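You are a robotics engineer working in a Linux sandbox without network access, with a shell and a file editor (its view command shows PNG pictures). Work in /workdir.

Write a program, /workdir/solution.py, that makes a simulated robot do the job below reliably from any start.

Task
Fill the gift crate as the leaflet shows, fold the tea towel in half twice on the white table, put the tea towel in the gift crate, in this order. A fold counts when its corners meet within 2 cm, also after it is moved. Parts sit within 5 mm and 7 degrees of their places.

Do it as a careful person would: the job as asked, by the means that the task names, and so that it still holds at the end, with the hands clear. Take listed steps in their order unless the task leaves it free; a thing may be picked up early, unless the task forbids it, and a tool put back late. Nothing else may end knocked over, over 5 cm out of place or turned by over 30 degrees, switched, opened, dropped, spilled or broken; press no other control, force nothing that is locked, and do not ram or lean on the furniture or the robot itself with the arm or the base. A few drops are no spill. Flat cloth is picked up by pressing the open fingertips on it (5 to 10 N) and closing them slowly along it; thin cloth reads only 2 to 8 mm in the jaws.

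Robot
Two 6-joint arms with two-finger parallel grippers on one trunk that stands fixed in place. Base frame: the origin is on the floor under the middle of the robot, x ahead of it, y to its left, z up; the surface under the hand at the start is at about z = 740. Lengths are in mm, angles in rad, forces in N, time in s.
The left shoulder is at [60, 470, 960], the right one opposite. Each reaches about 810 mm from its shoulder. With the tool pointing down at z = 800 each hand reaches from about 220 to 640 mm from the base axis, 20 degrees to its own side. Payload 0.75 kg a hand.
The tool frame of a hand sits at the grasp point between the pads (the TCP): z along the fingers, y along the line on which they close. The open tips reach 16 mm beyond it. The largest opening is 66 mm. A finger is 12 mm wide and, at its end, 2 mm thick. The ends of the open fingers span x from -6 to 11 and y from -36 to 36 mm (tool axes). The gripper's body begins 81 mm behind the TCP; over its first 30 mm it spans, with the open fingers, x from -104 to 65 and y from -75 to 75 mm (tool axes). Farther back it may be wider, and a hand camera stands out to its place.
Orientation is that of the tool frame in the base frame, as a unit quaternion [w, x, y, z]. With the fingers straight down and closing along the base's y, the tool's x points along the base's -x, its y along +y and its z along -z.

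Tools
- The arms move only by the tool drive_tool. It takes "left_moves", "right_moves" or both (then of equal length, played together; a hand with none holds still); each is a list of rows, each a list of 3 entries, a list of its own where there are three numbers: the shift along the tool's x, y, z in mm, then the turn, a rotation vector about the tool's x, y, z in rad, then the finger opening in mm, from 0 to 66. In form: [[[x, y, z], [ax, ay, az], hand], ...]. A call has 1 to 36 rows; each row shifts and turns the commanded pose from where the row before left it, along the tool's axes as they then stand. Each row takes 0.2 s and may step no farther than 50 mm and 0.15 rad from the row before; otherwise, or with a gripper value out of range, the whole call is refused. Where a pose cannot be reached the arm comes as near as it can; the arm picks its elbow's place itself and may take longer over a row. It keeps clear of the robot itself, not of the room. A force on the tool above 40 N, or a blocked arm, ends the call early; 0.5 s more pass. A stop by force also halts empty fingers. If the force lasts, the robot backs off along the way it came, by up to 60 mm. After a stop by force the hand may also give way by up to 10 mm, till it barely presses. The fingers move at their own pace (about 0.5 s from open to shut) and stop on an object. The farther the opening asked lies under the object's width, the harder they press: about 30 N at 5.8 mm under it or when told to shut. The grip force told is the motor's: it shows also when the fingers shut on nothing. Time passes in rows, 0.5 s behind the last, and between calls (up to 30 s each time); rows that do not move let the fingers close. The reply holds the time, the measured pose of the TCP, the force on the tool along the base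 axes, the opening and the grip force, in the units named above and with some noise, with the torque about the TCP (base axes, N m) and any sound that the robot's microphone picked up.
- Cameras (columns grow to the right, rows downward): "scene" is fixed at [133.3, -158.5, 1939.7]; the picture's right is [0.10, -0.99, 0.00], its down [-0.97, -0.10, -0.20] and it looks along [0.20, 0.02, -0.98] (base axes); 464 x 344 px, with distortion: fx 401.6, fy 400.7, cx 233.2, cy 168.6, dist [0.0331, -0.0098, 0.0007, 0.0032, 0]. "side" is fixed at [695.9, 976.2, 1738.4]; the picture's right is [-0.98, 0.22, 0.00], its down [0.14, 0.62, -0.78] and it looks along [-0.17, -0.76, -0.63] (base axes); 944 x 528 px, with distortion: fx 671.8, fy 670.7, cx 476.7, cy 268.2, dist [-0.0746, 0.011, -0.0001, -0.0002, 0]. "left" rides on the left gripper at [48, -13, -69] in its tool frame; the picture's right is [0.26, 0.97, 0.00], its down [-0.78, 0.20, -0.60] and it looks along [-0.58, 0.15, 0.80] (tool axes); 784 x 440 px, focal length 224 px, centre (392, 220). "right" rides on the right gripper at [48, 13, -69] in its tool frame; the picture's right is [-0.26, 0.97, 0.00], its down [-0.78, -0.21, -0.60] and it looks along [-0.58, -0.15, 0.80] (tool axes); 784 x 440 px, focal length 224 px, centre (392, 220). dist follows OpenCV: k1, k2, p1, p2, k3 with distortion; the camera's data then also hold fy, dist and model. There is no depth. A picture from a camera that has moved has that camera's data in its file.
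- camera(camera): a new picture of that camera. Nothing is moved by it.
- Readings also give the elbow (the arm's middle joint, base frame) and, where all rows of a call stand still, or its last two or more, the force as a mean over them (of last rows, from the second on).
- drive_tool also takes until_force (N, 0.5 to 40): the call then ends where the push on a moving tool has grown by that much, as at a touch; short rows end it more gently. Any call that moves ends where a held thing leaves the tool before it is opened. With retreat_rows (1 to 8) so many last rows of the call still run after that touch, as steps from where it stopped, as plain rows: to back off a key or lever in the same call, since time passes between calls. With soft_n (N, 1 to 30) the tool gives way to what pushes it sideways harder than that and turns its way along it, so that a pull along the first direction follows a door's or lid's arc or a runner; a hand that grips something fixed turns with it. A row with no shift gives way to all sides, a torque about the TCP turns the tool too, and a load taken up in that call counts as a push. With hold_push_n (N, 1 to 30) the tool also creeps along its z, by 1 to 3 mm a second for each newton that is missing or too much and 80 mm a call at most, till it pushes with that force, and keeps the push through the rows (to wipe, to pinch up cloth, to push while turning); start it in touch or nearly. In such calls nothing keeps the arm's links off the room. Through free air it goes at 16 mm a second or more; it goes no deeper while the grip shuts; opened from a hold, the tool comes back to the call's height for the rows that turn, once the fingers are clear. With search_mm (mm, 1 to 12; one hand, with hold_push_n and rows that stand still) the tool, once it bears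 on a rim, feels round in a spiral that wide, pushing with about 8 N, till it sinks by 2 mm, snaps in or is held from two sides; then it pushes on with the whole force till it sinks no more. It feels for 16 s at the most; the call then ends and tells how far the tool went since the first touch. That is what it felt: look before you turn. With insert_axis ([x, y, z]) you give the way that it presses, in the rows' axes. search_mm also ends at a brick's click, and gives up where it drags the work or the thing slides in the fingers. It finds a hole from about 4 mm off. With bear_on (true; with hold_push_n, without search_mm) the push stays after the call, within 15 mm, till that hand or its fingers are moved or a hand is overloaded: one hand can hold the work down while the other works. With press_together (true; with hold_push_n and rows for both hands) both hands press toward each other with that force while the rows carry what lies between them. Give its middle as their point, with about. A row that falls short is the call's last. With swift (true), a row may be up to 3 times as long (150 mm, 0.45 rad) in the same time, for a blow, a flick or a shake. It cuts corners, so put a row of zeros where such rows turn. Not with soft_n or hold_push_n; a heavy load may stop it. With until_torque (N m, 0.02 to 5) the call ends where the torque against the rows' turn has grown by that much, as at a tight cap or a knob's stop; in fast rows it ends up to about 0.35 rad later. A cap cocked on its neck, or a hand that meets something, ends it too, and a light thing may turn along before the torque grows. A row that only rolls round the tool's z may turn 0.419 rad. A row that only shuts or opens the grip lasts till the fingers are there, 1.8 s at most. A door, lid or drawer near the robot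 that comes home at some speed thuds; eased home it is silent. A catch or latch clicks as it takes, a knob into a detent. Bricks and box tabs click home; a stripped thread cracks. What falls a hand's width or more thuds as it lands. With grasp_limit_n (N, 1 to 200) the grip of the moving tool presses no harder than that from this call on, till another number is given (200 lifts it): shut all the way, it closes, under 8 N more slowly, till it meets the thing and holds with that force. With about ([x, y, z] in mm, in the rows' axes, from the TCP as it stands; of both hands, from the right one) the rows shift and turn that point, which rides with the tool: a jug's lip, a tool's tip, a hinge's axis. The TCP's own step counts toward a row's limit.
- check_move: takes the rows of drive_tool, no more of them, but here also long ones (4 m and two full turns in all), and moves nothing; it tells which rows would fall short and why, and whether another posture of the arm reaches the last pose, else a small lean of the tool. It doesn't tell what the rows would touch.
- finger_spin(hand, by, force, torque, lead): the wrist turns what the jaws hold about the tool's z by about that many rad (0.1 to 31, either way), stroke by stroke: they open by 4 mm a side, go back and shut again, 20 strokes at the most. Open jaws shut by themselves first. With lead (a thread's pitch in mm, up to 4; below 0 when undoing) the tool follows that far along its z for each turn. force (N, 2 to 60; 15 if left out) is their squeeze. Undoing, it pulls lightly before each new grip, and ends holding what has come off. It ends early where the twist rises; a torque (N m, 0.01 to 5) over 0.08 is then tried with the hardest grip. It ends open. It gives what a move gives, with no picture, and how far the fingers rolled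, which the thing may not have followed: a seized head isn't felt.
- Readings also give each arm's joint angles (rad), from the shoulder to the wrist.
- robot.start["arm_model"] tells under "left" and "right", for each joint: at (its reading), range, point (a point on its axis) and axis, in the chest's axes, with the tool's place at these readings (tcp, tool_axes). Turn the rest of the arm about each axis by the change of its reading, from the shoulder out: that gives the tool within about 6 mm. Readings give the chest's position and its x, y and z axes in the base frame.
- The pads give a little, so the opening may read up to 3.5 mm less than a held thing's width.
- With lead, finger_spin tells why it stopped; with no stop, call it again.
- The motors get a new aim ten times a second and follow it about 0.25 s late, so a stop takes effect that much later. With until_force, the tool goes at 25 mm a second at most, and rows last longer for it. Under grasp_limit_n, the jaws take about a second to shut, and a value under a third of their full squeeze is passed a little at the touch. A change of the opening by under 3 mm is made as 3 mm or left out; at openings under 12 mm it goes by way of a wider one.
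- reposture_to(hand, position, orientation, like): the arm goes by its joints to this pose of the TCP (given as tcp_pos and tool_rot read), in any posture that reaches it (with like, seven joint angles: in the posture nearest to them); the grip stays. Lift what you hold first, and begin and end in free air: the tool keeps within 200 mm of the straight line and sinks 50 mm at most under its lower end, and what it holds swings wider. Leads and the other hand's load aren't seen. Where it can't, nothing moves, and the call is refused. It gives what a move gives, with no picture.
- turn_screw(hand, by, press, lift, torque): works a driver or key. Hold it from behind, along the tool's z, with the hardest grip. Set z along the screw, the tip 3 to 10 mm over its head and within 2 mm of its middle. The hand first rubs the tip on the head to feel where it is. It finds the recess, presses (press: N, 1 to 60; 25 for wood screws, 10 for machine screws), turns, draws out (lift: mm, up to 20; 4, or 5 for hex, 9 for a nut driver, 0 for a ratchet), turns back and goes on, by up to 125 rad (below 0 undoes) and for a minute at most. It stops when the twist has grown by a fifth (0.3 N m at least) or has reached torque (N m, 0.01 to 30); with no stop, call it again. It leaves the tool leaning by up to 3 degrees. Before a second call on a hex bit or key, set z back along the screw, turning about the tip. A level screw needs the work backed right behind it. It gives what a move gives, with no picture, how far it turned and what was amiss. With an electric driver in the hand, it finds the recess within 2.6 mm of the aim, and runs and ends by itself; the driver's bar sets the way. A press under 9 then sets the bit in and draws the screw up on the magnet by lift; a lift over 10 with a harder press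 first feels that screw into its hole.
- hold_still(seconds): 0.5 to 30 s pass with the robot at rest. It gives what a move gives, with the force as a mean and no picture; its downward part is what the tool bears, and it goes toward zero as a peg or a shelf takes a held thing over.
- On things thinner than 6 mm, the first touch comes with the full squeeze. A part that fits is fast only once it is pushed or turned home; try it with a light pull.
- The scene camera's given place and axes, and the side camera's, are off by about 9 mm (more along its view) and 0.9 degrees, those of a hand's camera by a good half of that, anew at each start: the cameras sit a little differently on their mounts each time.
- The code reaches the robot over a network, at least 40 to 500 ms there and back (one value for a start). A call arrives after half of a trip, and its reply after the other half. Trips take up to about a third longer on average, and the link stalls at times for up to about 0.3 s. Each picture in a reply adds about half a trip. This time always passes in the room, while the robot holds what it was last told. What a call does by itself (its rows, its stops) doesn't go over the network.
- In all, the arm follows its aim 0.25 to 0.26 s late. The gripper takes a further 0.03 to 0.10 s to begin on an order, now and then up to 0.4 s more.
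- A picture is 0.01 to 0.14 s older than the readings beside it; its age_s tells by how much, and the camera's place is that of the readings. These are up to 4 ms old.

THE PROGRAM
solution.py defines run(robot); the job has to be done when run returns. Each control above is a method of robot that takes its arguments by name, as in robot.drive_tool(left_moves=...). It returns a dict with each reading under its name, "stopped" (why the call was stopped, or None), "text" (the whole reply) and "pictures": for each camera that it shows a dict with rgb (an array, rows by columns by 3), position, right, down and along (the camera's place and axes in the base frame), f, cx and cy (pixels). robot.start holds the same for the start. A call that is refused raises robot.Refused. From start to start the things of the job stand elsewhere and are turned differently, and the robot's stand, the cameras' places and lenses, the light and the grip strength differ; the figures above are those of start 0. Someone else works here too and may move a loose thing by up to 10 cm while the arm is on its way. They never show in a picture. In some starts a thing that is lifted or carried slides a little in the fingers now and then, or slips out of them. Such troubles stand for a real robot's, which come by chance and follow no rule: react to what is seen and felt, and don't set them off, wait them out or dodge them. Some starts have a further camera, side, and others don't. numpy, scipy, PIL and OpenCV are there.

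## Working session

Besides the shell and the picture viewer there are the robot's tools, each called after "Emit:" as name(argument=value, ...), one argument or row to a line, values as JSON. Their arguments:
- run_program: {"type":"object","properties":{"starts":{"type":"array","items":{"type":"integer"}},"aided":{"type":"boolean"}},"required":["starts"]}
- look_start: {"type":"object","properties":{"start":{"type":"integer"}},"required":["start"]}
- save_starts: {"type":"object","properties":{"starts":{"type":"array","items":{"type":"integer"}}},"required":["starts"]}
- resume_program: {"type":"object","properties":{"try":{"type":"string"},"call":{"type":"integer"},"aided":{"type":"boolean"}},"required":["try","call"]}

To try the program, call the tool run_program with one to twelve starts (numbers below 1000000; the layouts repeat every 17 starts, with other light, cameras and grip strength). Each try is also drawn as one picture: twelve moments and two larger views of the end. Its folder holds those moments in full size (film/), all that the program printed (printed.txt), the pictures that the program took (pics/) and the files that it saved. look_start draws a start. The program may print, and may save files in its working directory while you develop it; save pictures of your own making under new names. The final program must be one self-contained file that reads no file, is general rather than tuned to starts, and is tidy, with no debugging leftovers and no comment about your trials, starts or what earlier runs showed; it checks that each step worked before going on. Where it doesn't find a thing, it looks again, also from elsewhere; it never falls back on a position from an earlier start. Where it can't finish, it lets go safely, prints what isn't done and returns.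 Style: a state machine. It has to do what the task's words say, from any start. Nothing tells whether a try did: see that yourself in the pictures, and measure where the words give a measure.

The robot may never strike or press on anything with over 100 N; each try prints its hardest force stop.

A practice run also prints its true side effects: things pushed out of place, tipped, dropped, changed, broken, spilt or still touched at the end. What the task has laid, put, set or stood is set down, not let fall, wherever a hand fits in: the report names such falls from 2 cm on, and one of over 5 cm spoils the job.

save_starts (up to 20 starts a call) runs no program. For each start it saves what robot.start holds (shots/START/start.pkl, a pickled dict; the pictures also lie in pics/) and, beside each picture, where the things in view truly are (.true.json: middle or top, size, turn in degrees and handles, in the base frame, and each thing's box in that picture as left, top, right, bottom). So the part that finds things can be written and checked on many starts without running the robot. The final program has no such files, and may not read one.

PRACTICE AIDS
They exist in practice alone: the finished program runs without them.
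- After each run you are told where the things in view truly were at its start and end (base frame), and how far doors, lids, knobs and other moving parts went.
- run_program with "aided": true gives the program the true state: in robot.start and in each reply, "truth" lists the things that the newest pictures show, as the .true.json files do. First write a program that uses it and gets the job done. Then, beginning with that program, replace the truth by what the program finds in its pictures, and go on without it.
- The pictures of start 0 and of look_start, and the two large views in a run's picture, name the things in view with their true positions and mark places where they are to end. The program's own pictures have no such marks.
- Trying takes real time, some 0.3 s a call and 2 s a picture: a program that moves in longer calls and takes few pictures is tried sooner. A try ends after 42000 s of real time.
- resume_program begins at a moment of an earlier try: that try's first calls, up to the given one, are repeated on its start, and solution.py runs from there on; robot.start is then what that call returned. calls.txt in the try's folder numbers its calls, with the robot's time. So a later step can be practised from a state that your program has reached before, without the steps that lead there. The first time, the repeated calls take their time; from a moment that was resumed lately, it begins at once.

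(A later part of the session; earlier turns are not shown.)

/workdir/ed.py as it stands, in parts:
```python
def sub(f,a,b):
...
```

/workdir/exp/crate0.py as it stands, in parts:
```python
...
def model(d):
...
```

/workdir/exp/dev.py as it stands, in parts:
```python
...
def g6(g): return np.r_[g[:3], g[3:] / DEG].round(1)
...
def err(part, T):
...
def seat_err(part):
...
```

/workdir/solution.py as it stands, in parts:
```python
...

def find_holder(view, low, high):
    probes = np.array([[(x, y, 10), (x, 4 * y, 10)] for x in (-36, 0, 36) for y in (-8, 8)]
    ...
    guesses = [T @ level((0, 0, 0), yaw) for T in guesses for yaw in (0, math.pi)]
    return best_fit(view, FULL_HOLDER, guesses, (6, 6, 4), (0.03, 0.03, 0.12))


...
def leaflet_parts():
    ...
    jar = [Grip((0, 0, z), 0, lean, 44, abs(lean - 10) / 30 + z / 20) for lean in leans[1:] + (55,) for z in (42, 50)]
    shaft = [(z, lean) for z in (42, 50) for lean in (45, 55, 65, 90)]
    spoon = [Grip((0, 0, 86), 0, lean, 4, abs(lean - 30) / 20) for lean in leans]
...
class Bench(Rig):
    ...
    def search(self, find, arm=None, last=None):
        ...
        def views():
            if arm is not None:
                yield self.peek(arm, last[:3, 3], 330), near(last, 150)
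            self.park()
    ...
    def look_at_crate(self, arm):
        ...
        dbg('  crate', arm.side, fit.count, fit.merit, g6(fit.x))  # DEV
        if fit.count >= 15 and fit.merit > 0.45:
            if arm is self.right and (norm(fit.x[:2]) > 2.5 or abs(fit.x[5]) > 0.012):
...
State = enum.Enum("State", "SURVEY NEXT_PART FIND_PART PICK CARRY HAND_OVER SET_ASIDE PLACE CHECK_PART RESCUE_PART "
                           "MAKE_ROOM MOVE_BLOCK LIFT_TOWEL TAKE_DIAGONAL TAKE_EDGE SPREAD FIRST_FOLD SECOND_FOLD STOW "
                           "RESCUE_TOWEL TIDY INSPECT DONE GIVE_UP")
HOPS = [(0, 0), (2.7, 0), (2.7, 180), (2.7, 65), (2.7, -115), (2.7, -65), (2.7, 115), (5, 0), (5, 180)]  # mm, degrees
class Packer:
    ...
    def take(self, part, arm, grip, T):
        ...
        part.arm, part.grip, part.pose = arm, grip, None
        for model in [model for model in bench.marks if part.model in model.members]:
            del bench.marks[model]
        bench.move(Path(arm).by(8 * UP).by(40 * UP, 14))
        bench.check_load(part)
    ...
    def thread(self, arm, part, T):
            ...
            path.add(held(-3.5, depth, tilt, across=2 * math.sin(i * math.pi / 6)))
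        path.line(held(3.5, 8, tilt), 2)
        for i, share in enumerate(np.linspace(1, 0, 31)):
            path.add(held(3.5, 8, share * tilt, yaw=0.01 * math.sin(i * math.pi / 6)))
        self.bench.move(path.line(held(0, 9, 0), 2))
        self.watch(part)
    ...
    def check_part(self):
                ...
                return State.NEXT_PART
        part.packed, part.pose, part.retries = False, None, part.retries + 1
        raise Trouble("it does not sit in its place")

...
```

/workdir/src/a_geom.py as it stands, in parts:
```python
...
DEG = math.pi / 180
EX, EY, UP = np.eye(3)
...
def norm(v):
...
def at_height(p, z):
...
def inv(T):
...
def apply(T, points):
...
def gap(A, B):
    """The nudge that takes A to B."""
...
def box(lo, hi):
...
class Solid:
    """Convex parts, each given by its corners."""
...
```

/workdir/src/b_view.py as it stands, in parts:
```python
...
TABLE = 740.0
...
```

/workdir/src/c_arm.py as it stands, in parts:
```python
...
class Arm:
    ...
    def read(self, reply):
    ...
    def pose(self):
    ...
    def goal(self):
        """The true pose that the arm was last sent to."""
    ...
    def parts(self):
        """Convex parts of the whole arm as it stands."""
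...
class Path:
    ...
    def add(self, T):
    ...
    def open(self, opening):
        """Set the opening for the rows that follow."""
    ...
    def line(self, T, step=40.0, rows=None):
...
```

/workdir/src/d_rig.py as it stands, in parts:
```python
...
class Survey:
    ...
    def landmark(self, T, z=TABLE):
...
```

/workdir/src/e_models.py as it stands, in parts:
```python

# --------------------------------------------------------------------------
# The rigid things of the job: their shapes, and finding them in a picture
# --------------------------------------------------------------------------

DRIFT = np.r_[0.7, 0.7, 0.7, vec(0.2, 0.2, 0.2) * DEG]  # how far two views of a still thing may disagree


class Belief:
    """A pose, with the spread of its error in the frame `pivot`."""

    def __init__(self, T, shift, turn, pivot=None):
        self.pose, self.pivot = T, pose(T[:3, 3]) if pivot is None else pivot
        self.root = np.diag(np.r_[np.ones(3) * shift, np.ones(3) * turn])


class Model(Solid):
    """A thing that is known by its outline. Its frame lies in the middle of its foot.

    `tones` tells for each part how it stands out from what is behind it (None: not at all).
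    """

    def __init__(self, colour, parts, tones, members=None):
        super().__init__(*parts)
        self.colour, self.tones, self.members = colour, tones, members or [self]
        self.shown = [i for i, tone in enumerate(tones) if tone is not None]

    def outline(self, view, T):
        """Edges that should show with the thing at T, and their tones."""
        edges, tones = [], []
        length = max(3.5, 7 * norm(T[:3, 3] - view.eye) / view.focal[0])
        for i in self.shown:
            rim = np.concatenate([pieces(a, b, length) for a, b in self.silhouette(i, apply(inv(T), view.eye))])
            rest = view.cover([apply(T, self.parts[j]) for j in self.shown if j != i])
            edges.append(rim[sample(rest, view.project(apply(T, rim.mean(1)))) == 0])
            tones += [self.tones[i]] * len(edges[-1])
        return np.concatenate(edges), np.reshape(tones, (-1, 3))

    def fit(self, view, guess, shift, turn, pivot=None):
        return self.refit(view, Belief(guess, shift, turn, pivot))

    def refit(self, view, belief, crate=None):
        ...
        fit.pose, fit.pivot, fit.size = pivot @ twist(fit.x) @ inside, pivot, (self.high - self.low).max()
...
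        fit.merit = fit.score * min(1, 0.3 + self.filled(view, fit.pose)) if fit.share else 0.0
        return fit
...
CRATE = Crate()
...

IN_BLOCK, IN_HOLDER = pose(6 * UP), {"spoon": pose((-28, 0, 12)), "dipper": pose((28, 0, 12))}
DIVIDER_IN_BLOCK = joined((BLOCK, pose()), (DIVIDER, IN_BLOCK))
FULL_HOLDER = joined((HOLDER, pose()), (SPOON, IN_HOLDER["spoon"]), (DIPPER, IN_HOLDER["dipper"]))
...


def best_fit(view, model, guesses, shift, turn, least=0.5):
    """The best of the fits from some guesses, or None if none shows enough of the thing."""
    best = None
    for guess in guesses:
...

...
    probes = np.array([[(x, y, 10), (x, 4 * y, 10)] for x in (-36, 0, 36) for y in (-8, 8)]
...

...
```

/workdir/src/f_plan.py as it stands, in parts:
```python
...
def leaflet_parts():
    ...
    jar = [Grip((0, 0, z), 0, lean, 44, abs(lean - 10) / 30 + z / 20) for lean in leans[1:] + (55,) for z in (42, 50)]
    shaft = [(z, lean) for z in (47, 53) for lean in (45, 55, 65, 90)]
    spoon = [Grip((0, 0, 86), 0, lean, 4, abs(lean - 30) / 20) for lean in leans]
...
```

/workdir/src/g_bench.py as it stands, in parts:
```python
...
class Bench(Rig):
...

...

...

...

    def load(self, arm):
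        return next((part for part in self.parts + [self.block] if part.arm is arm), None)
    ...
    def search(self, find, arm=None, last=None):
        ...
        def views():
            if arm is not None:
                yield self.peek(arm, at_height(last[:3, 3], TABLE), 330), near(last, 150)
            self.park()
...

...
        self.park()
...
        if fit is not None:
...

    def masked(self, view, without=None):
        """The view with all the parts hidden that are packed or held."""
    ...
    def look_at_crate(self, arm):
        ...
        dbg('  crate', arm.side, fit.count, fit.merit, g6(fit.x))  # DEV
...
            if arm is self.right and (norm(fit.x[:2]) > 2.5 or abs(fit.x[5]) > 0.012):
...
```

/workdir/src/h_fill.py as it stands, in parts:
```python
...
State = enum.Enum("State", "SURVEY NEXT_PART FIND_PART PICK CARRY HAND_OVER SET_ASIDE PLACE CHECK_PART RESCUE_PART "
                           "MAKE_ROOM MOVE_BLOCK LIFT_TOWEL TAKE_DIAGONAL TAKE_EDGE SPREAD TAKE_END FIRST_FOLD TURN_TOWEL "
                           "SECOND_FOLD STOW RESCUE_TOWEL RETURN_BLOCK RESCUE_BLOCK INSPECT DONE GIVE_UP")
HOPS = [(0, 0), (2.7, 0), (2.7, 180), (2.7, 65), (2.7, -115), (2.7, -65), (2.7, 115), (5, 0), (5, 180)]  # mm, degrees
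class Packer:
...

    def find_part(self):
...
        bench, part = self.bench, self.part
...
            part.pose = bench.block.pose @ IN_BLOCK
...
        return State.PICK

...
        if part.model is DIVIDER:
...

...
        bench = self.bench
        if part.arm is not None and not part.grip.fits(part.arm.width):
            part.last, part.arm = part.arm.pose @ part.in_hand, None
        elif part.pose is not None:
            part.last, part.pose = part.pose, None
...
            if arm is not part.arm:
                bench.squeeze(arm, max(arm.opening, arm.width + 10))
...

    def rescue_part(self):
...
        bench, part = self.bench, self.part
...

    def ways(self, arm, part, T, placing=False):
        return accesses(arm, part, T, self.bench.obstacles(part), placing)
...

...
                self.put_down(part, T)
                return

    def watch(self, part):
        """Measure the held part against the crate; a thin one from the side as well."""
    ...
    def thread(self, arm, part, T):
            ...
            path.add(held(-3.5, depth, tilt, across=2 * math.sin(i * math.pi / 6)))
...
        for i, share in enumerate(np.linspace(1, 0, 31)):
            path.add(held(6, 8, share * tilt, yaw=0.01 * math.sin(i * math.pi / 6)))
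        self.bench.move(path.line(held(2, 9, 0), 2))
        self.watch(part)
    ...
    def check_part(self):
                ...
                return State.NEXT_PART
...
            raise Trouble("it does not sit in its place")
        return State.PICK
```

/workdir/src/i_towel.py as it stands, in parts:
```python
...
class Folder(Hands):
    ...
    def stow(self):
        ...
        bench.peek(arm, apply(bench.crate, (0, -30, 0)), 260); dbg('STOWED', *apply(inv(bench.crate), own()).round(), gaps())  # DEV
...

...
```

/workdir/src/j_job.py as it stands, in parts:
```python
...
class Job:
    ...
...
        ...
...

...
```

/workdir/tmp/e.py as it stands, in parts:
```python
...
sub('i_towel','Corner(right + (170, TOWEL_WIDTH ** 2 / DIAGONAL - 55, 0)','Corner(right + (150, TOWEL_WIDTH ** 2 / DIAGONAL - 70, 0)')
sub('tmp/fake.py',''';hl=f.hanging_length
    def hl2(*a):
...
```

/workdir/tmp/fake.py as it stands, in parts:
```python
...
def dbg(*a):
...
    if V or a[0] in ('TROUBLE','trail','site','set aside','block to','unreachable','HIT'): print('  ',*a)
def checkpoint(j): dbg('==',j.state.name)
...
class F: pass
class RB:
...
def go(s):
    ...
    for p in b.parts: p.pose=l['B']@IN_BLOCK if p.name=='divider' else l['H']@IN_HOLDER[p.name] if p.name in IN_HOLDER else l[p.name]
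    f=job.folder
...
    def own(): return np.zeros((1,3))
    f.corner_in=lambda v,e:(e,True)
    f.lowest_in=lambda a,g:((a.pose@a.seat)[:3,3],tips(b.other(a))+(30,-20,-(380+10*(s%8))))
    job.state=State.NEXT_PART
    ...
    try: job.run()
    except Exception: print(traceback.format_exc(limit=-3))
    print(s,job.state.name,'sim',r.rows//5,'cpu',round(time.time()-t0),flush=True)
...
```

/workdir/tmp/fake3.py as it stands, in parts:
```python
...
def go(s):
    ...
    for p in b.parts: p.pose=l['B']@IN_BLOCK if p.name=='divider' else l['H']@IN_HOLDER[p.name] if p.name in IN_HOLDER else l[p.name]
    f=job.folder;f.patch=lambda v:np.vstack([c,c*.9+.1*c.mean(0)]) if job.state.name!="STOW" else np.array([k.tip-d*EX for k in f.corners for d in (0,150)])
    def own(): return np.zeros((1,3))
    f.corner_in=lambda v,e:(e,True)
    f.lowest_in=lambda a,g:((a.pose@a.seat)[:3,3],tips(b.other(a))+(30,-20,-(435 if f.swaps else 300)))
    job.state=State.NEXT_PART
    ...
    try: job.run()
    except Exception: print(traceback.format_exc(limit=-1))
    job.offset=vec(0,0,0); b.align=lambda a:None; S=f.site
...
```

```bash
cd /workdir && python3 - <<'E'
from ed import *
H='src/h_fill.py'
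sub(H,'''TAKE_EDGE SPREAD FIRST_FOLD SECOND_FOLD STOW "
                           "RESCUE_TOWEL TIDY INSPECT''','''TAKE_EDGE SPREAD TAKE_END FIRST_FOLD TURN_TOWEL "
                           "SECOND_FOLD STOW RESCUE_TOWEL RETURN_BLOCK RESCUE_BLOCK INSPECT''')
s=open(H).read()
a=s.index('    def find_part');b=s.index('    def ways')
s=s[:a]+'''    def find_part(self):
        """Look for a part that is not where it was: in its stand, which may have been moved, or on the table."""
        bench, part = self.bench, self.part
        bench.forget(part)
        _, fit = bench.search(functools.partial(self.spot, part), bench.nearest(part.last[:3, 3]), part.last)
        part.pose = fit.pose
        if fit.model is DIVIDER_IN_BLOCK:
            bench.block.pose = standing(fit.pose)
            part.pose = bench.block.pose @ IN_BLOCK
        elif HOLDER in fit.model.members:
            bench.fixtures[HOLDER] = standing(fit.pose)
            for utensil in bench.parts[bench.parts.index(part):]:
                utensil.pose = bench.fixtures[HOLDER] @ IN_HOLDER[utensil.name]
        elif fit.pose[2, 2] > 0.98:
            part.pose = standing(fit.pose, bench.ground(fit.pose[:3, 3]))
        dbg('found', part.name, err(part, part.pose))  # DEV
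        return State.PICK

    def spot(self, part, view, low, high):
        if part.model is DIVIDER:
            return find_divider(view, low, high)
        if part.name in IN_HOLDER:
            return find_holder(view, low, high, FULL_HOLDER if part.model is SPOON else DIPPER_IN_HOLDER)
        return find_jar(part.model, view, low, high)

    def get_clear(self, part):
        """Let go of all but a part that is still properly held, and rise."""
        bench = self.bench
        if part.arm is not None and not part.grip.fits(part.arm.width):
            part.last, part.arm = part.arm.pose @ part.in_hand, None
        elif part.pose is not None:
            part.last, part.pose = part.pose, None
        part.packed = False
        for arm in sorted(bench.arms, key=lambda arm: arm is part.arm):
            if arm is not part.arm:
                bench.squeeze(arm, max(arm.opening, arm.width + 10))
            bench.withdraw(arm, 45 * (UP if arm is part.arm else -arm.goal[:3, 2]))

    def rescue_part(self):
        """After a mishap: see where the crate stands, and go on with the part if it is still held."""
        bench, part = self.bench, self.part
        self.get_clear(part)
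        bench.follow_crate()
        if part.arm is None:
            return State.FIND_PART
        bench.check_load(part)
        return State.CARRY

'''+s[b:]
s=s.replace('''        part.packed, part.pose, part.retries = False, None, part.retries + 1
        raise Trouble("it does not sit in its place")''','''        part.packed, part.pose, part.retries = False, part.last, part.retries + 1
        dbg('NOT SEATED')  # DEV
        if part.retries > 3:
            raise Trouble("it does not sit in its place")
        return State.PICK''')
s=s.replace('''        for model in [model for model in bench.marks if part.model in model.members]:
            del bench.marks[model]
''','''        bench.forget(part)
''')
s=s.replace('''        path.line(held(3.5, 8, tilt), 2)
''','''        for i, along in enumerate(np.linspace(-3.5, 6, 13)):
            path.add(held(along, 8, tilt, across=1.5 * math.sin(i * math.pi / 3)))
''').replace('held(3.5, 8, share','held(6, 8, share').replace('held(0, 9, 0)','held(2, 9, 0)')
open(H,'w').write(s)
M='src/e_models.py'
sub(M,'def find_holder(view, low, high):','def find_holder(view, low, high, model=FULL_HOLDER):')
sub(M,'best_fit(view, FULL_HOLDER, guesses','best_fit(view, model, guesses')
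s=open(M).read();i=s.index('\n\nIN_BLOCK, IN_HOLDER');tail=s[i:];s=s[:i]
s=s.replace('\n\ndef best_fit',tail+'DIPPER_IN_HOLDER = joined((HOLDER, pose()), (DIPPER, IN_HOLDER["dipper"]))\n\n\ndef best_fit')
s=s.replace("        fit.merit = fit.score","        fit.model = self\n        fit.merit = fit.score")
s+='''

def find_block(view, low, high):
    probes = np.array([[(x, y, 16), (x, 3 * y, 16)] for x in (-35, 0, 35) for y in (-12, 12)]
                      + [[(x, y, 16), (1.7 * x, y, 16)] for x in (-35, 35) for y in (-12, 12)], float)
    guesses = sweep(view, brownness(view), probes, low, high, np.arange(-90, 90, 10) * DEG, 6)
    return best_fit(view, BLOCK, guesses, (6, 6, 3), (0.02, 0.02, 0.1))
'''
open(M,'w').write(s)
sub('src/f_plan.py','for z in (42, 50) for lean in (45, 55, 65, 90)','for z in (47, 53) for lean in (45, 55, 65, 90)')
G='src/g_bench.py'
sub(G,'''    def load(self, arm):''','''    def nearest(self, point):
        return self.left if point[1] > 0 else self.right

    def ground(self, point):
        """The height of what a thing at this point rests on."""
        return TABLE + Crate.FLOOR * (abs(apply(inv(self.crate), point)[:2]).max() < Crate.INNER)

    def forget(self, part):
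        """The part, with its stand, no longer serves as a landmark."""
        self.marks = {model: mark for model, mark in self.marks.items() if part.model not in model.members}

    def load(self, arm):''')
sub(G,'''    def masked(self''','''    def follow_crate(self):
        """See from above whether the crate has been moved."""
        self.park()
        view, before = self.masked(self.look()), self.crate
        fit = find_crate(view, *near(before, 130))
        if fit is not None:
            turned = min((fit.pose @ turn for turn in QUARTERS), key=lambda T: norm(gap(before, T)[3:]))
            dbg('  follow', g6(gap(before, turned)))  # DEV
            if norm(gap(before, turned) * (1, 1, 0, 0, 0, 150)) > 8:
                self.mark(CRATE, view, CRATE.fit(view, standing(turned), (4, 4, 1), 0.012))

    def masked(self''')
sub(G,'if fit.count >= 15 and fit.merit > 0.45:','if fit.count >= 15 and fit.score > 0.38:')
sub(G,'yield self.peek(arm, last[:3, 3], 330)','yield self.peek(arm, at_height(last[:3, 3], TABLE), 330)')
open('src/j_job.py','w').write('''

# --------------------------------------------------------------------------
# The state machine
# --------------------------------------------------------------------------

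class Job:
    def __init__(self, robot):
        self.bench = Bench(robot)
        self.packer, self.folder = Packer(self.bench), Folder(self.bench)
        self.state = State.SURVEY
        self.mishaps = collections.Counter()
        self.block_place = None  # where the slotted block belongs while it stands aside
        self.stowed = False

    def steps(self):
        """For each state, its step and the state that follows a mishap in it."""
        packer, folder = self.packer, self.folder
        return {
            State.SURVEY: (packer.survey, State.SURVEY),
            State.NEXT_PART: (packer.next_part, State.RESCUE_PART),
            State.FIND_PART: (packer.find_part, State.RESCUE_PART),
            State.PICK: (packer.pick, State.RESCUE_PART),
            State.CARRY: (packer.carry, State.RESCUE_PART),
            State.HAND_OVER: (packer.hand_over, State.RESCUE_PART),
            State.SET_ASIDE: (packer.set_aside, State.RESCUE_PART),
            State.PLACE: (packer.place, State.RESCUE_PART),
            State.CHECK_PART: (packer.check_part, State.RESCUE_PART),
            State.RESCUE_PART: (packer.rescue_part, State.RESCUE_PART),
            State.MAKE_ROOM: (folder.make_room, State.GIVE_UP),
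            State.MOVE_BLOCK: (self.move_block, State.RESCUE_BLOCK),
            State.LIFT_TOWEL: (folder.lift_towel, State.RESCUE_TOWEL),
            State.TAKE_DIAGONAL: (folder.take_diagonal, State.RESCUE_TOWEL),
            State.TAKE_EDGE: (folder.take_edge, State.RESCUE_TOWEL),
            State.SPREAD: (folder.spread, State.RESCUE_TOWEL),
            State.TAKE_END: (folder.take_end, State.RESCUE_TOWEL),
            State.FIRST_FOLD: (folder.first_fold, State.RESCUE_TOWEL),
            State.TURN_TOWEL: (folder.turn_towel, State.RESCUE_TOWEL),
            State.SECOND_FOLD: (folder.second_fold, State.RESCUE_TOWEL),
            State.STOW: (folder.stow, State.RESCUE_TOWEL),
            State.RESCUE_TOWEL: (folder.rescue_towel, State.RESCUE_TOWEL),
            State.INSPECT: (self.inspect, State.RESCUE_TOWEL),
            State.RETURN_BLOCK: (self.return_block, State.RESCUE_BLOCK),
            State.RESCUE_BLOCK: (self.rescue_block, State.RESCUE_BLOCK),
        }

    def shift_block(self, places):
        """Carry the block to the first of these places that the left hand can reach."""
        bench, block = self.bench, self.bench.block
        ways = self.packer.ways(bench.left, block, block.pose)
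        for place in places:
            for _, grip, T in ways:
                aside = access(bench.left, block, place, grip, grip.wide, bench.obstacles(block))[1]
                if aside is not None:
                    dbg('block to', aside[:3, 3])  # DEV
                    self.packer.take(block, bench.left, grip, T)
                    self.packer.put_down(block, aside)
                    return

    def move_block(self):
        block = self.bench.block
        self.block_place = block.pose if self.block_place is None else self.block_place
        reserved = Solid(box((-40, -180, 0), (280, 190, 10)) + self.folder.site)
        self.shift_block(self.packer.free_places(block, pose(R=block.pose[:3, :3]), block.pose[:3, 3], reserved))
        return State.LIFT_TOWEL

    def return_block(self):
        if self.block_place is not None:
            self.shift_block([self.block_place])
        self.bench.park()
        return State.DONE

    def rescue_block(self):
        bench, block = self.bench, self.bench.block
        if block.arm is not None and block.grip.fits(block.arm.width):
            self.packer.put_down(block, standing(block.arm.pose @ block.in_hand))
        self.packer.get_clear(block)
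        block.pose = standing(bench.search(find_block, bench.left, block.last)[1].pose)
        return State.RETURN_BLOCK if self.stowed else State.MOVE_BLOCK

    def inspect(self):
        """See that the towel lies within the crate."""
        bench = self.bench
        bench.park()
        points = apply(inv(bench.crate), bench.towel_points(bench.look(), z=TABLE + 20))
        dbg('inspect', len(points), points.min(0), points.max(0), [seat_err(p) for p in bench.parts])  # DEV
        self.stowed = True
        return State.RETURN_BLOCK

    def give_up(self, reason):
        """Set down what the hands hold, and tell what is left to do."""
        bench, packer = self.bench, self.packer
        for part in filter(None, map(bench.load, bench.arms)):
            with contextlib.suppress(Trouble):
                packer.put_away(part)
        with contextlib.suppress(Trouble):
            if self.folder.yaws:
                self.folder.rescue_towel()
            bench.park()
        undone = [f"the {part.name} is not in its place" for part in bench.parts if not part.packed]
        undone += ["the slotted block is not back in its place" if self.stowed else "the towel is not folded and in the crate"]
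        print(f"Stopped, because {reason}. Not done: {'; '.join(undone)}.")

    def run(self):
        while self.state is not State.DONE:
            step, fallback = self.steps()[self.state]
            checkpoint(self)  # DEV
            try:
                self.state = step()
            except (Trouble, self.bench.robot.Refused) as trouble:
                dbg('TROUBLE', self.state.name, trouble); [self.bench.look(a) for a in (*self.bench.arms, None)]  # DEV
                self.mishaps[fallback, self.packer.part] += 1
                self.mishaps[fallback, self.packer.part] += 2 * (fallback is State.RESCUE_TOWEL)  # DEV
                if fallback is State.GIVE_UP or self.mishaps[fallback, self.packer.part] > 5:
                    self.give_up(f"in step {self.state.name} {trouble}")
                    return
                self.state = fallback
        print("The crate is filled, and the folded towel lies in it.")


def run(robot):
    Job(robot).run()
''')
sub('src/i_towel.py','return State.RETURN_BLOCK','return State.INSPECT')
sub(H,'''    def watch(self, part):''','''    def put_away(self, part):
        """Stand a held part on the nearest free place."""
        for place in self.free_places(part, pose(), at_height(part.arm.pose[:3, 3], TABLE)):
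            T = access(part.arm, part, place, part.grip, part.grip.wide, self.bench.obstacles())[1]
            if T is not None:
                self.put_down(part, T)
                return

    def watch(self, part):''')
# dry run
s=open('tmp/fake.py').read()
a=s.index('    f=job.folder;');b=s.index('    def own()')
s=s[:a]+'''    f=job.folder
    def patch(v):
        n=job.state.name;S=f.site
        if n=='LIFT_TOWEL': return np.vstack([c,c*.9+.1*c.mean(0)])
        if n=='TAKE_EDGE': return np.array([S+(5,35,0),S+(5,140,0)])
        if n=='SPREAD' or n=='SECOND_FOLD' and f.yaws: return np.array([S+(5,0,0),S+(5,100,0)])
        return np.array([k.tip+d*EX for k in f.corners for d in (0,190 if n=='FIRST_FOLD' else 150)])
    f.patch=patch;b.towel_points=lambda *a,**k:np.zeros((1,3))
'''+s[b:]
s=s.replace("class F: pass","gaps=seat_err=lambda *a:0\nclass F: pass").replace("(435 if f.swaps else 300)","(380+10*(s%8))").replace("format_exc(limit=-1)","format_exc(limit=-3)")
s=s.replace("    if V or a[0] in","    if a[0]=='TROUBLE': print('   ',[(x.name,x.lineno) for x in traceback.extract_tb(a[2].__traceback__)][1:4])\n    if V or a[0] in")
open('tmp/fake.py','w').write(s)
E
(python3 tmp/fake.py -t 0 1 2 3 4 5 6 7 > tmp/f1.txt 2>&1 &  python3 tmp/fake.py -t 8 9 10 11 12 13 14 15 16 > tmp/f2.txt 2>&1; wait); cat tmp/f1.txt tmp/f2.txt | grep -v '^The crate\|^Stopped' | uniq | cut -c1-110 | head -60
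```

```text
   site [260.  30. 740.] 0.0 48.0
    [('lift_towel', 298), ('pinch', 147), ('press_on', 137)]
   TROUBLE LIFT_TOWEL max() iterable argument is empty
    [('lift_towel', 298), ('pinch', 147), ('press_on', 137)]
   TROUBLE LIFT_TOWEL max() iterable argument is empty
0 LIFT_TOWEL sim 36 cpu 1
   site [310. 100. 740.] 45.79301256742124 51.0
    [('lift_towel', 298), ('pinch', 147), ('press_on', 137)]
   TROUBLE LIFT_TOWEL max() iterable argument is empty
    [('lift_towel', 298), ('pinch', 147), ('press_on', 137)]
   TROUBLE LIFT_TOWEL max() iterable argument is empty
1 LIFT_TOWEL sim 35 cpu 1
   site [310.  30. 740.] 45.39823785126467 90.0
    [('lift_towel', 298), ('pinch', 147), ('press_on', 137)]
   TROUBLE LIFT_TOWEL max() iterable argument is empty
    [('lift_towel', 298), ('pinch', 147), ('press_on', 137)]
   TROUBLE LIFT_TOWEL max() iterable argument is empty
2 LIFT_TOWEL sim 36 cpu 1
   site [310. 100. 740.] 126.0 96.0
    [('lift_towel', 298), ('pinch', 147), ('press_on', 137)]
   TROUBLE LIFT_TOWEL max() iterable argument is empty
    [('lift_towel', 298), ('pinch', 147), ('press_on', 137)]
   TROUBLE LIFT_TOWEL max() iterable argument is empty
3 LIFT_TOWEL sim 35 cpu 1
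   site [260. 100. 740.] 84.0 81.0
    [('lift_towel', 298), ('pinch', 147), ('press_on', 137)]
   TROUBLE LIFT_TOWEL max() iterable argument is empty
    [('lift_towel', 298), ('pinch', 147), ('press_on', 137)]
   TROUBLE LIFT_TOWEL max() iterable argument is empty
4 LIFT_TOWEL sim 36 cpu 1
   site [260. 170. 740.] 60.0 0.0
   block to [646. 364. 740.]
Traceback (most recent call last):
  File "src/j_job.py", line 109, in run
    self.state = step()
                 ~~~~^^
  File "src/i_towel.py", line 363, in take_edge
    peak = self.find_corner(self.left, Corner(peak.tip, inward), 60)
  File "src/i_towel.py", line 259, in find_corner
    seen, clear = self.corner_in(view, Corner(seen.tip, corner.inward), reach)
                  ~~~~~~~~~~~~~~^^^^^^^^^^^^^^^^^^^^^^^^^^^^^^^^^^^^^^^^^^^^^^
TypeError: go.<locals>.<lambda>() takes 2 positional arguments but 3 were given

5 TAKE_EDGE sim 76 cpu 3
   site [310. 100. 740.] 144.0 66.0
    [('lift_towel', 298), ('pinch', 147), ('press_on', 137)]
   TROUBLE LIFT_TOWEL max() iterable argument is empty
    [('lift_towel', 298), ('pinch', 147), ('press_on', 137)]
   TROUBLE LIFT_TOWEL max() iterable argument is empty
6 LIFT_TOWEL sim 35 cpu 1
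   site [310. 140. 740.] 66.0 0.0
   block to [718. 328. 740.]
Traceback (most recent call last):
  File "src/j_job.py", line 109, in run
    self.state = step()
                 ~~~~^^
  File "src/i_towel.py", line 363, in take_edge
    peak = self.find_corner(self.left, Corner(peak.tip, inward), 60)
  File "src/i_towel.py", line 259, in find_corner
    seen, clear = self.corner_in(view, Corner(seen.tip, corner.inward), reach)
```

```bash
cd /workdir && ls && wc -l src/*.py && cat build.sh
```

```text
build.sh
d.sh
ed.py
exp
lib0.py
pics
runs
shots
show.py
solution.py
src
start0
tmp
   177 src/a_geom.py
   240 src/b_view.py
   215 src/c_arm.py
   207 src/d_rig.py
   231 src/e_models.py
   181 src/f_plan.py
   260 src/g_bench.py
   366 src/h_fill.py
   511 src/i_towel.py
   122 src/j_job.py
  2510 total
#!/bin/bash
# build.sh -> final solution (drops lines marked "# DEV"); build.sh exp/a.py ... -> dev build with logger
cd /workdir
if [ $# -eq 0 ]; then cat src/*.py | grep -v '# DEV$' > solution.py; else cat src/*.py exp/dev.py "$@" exp/logger.py > solution.py; fi
python3 -c "import solution"
```

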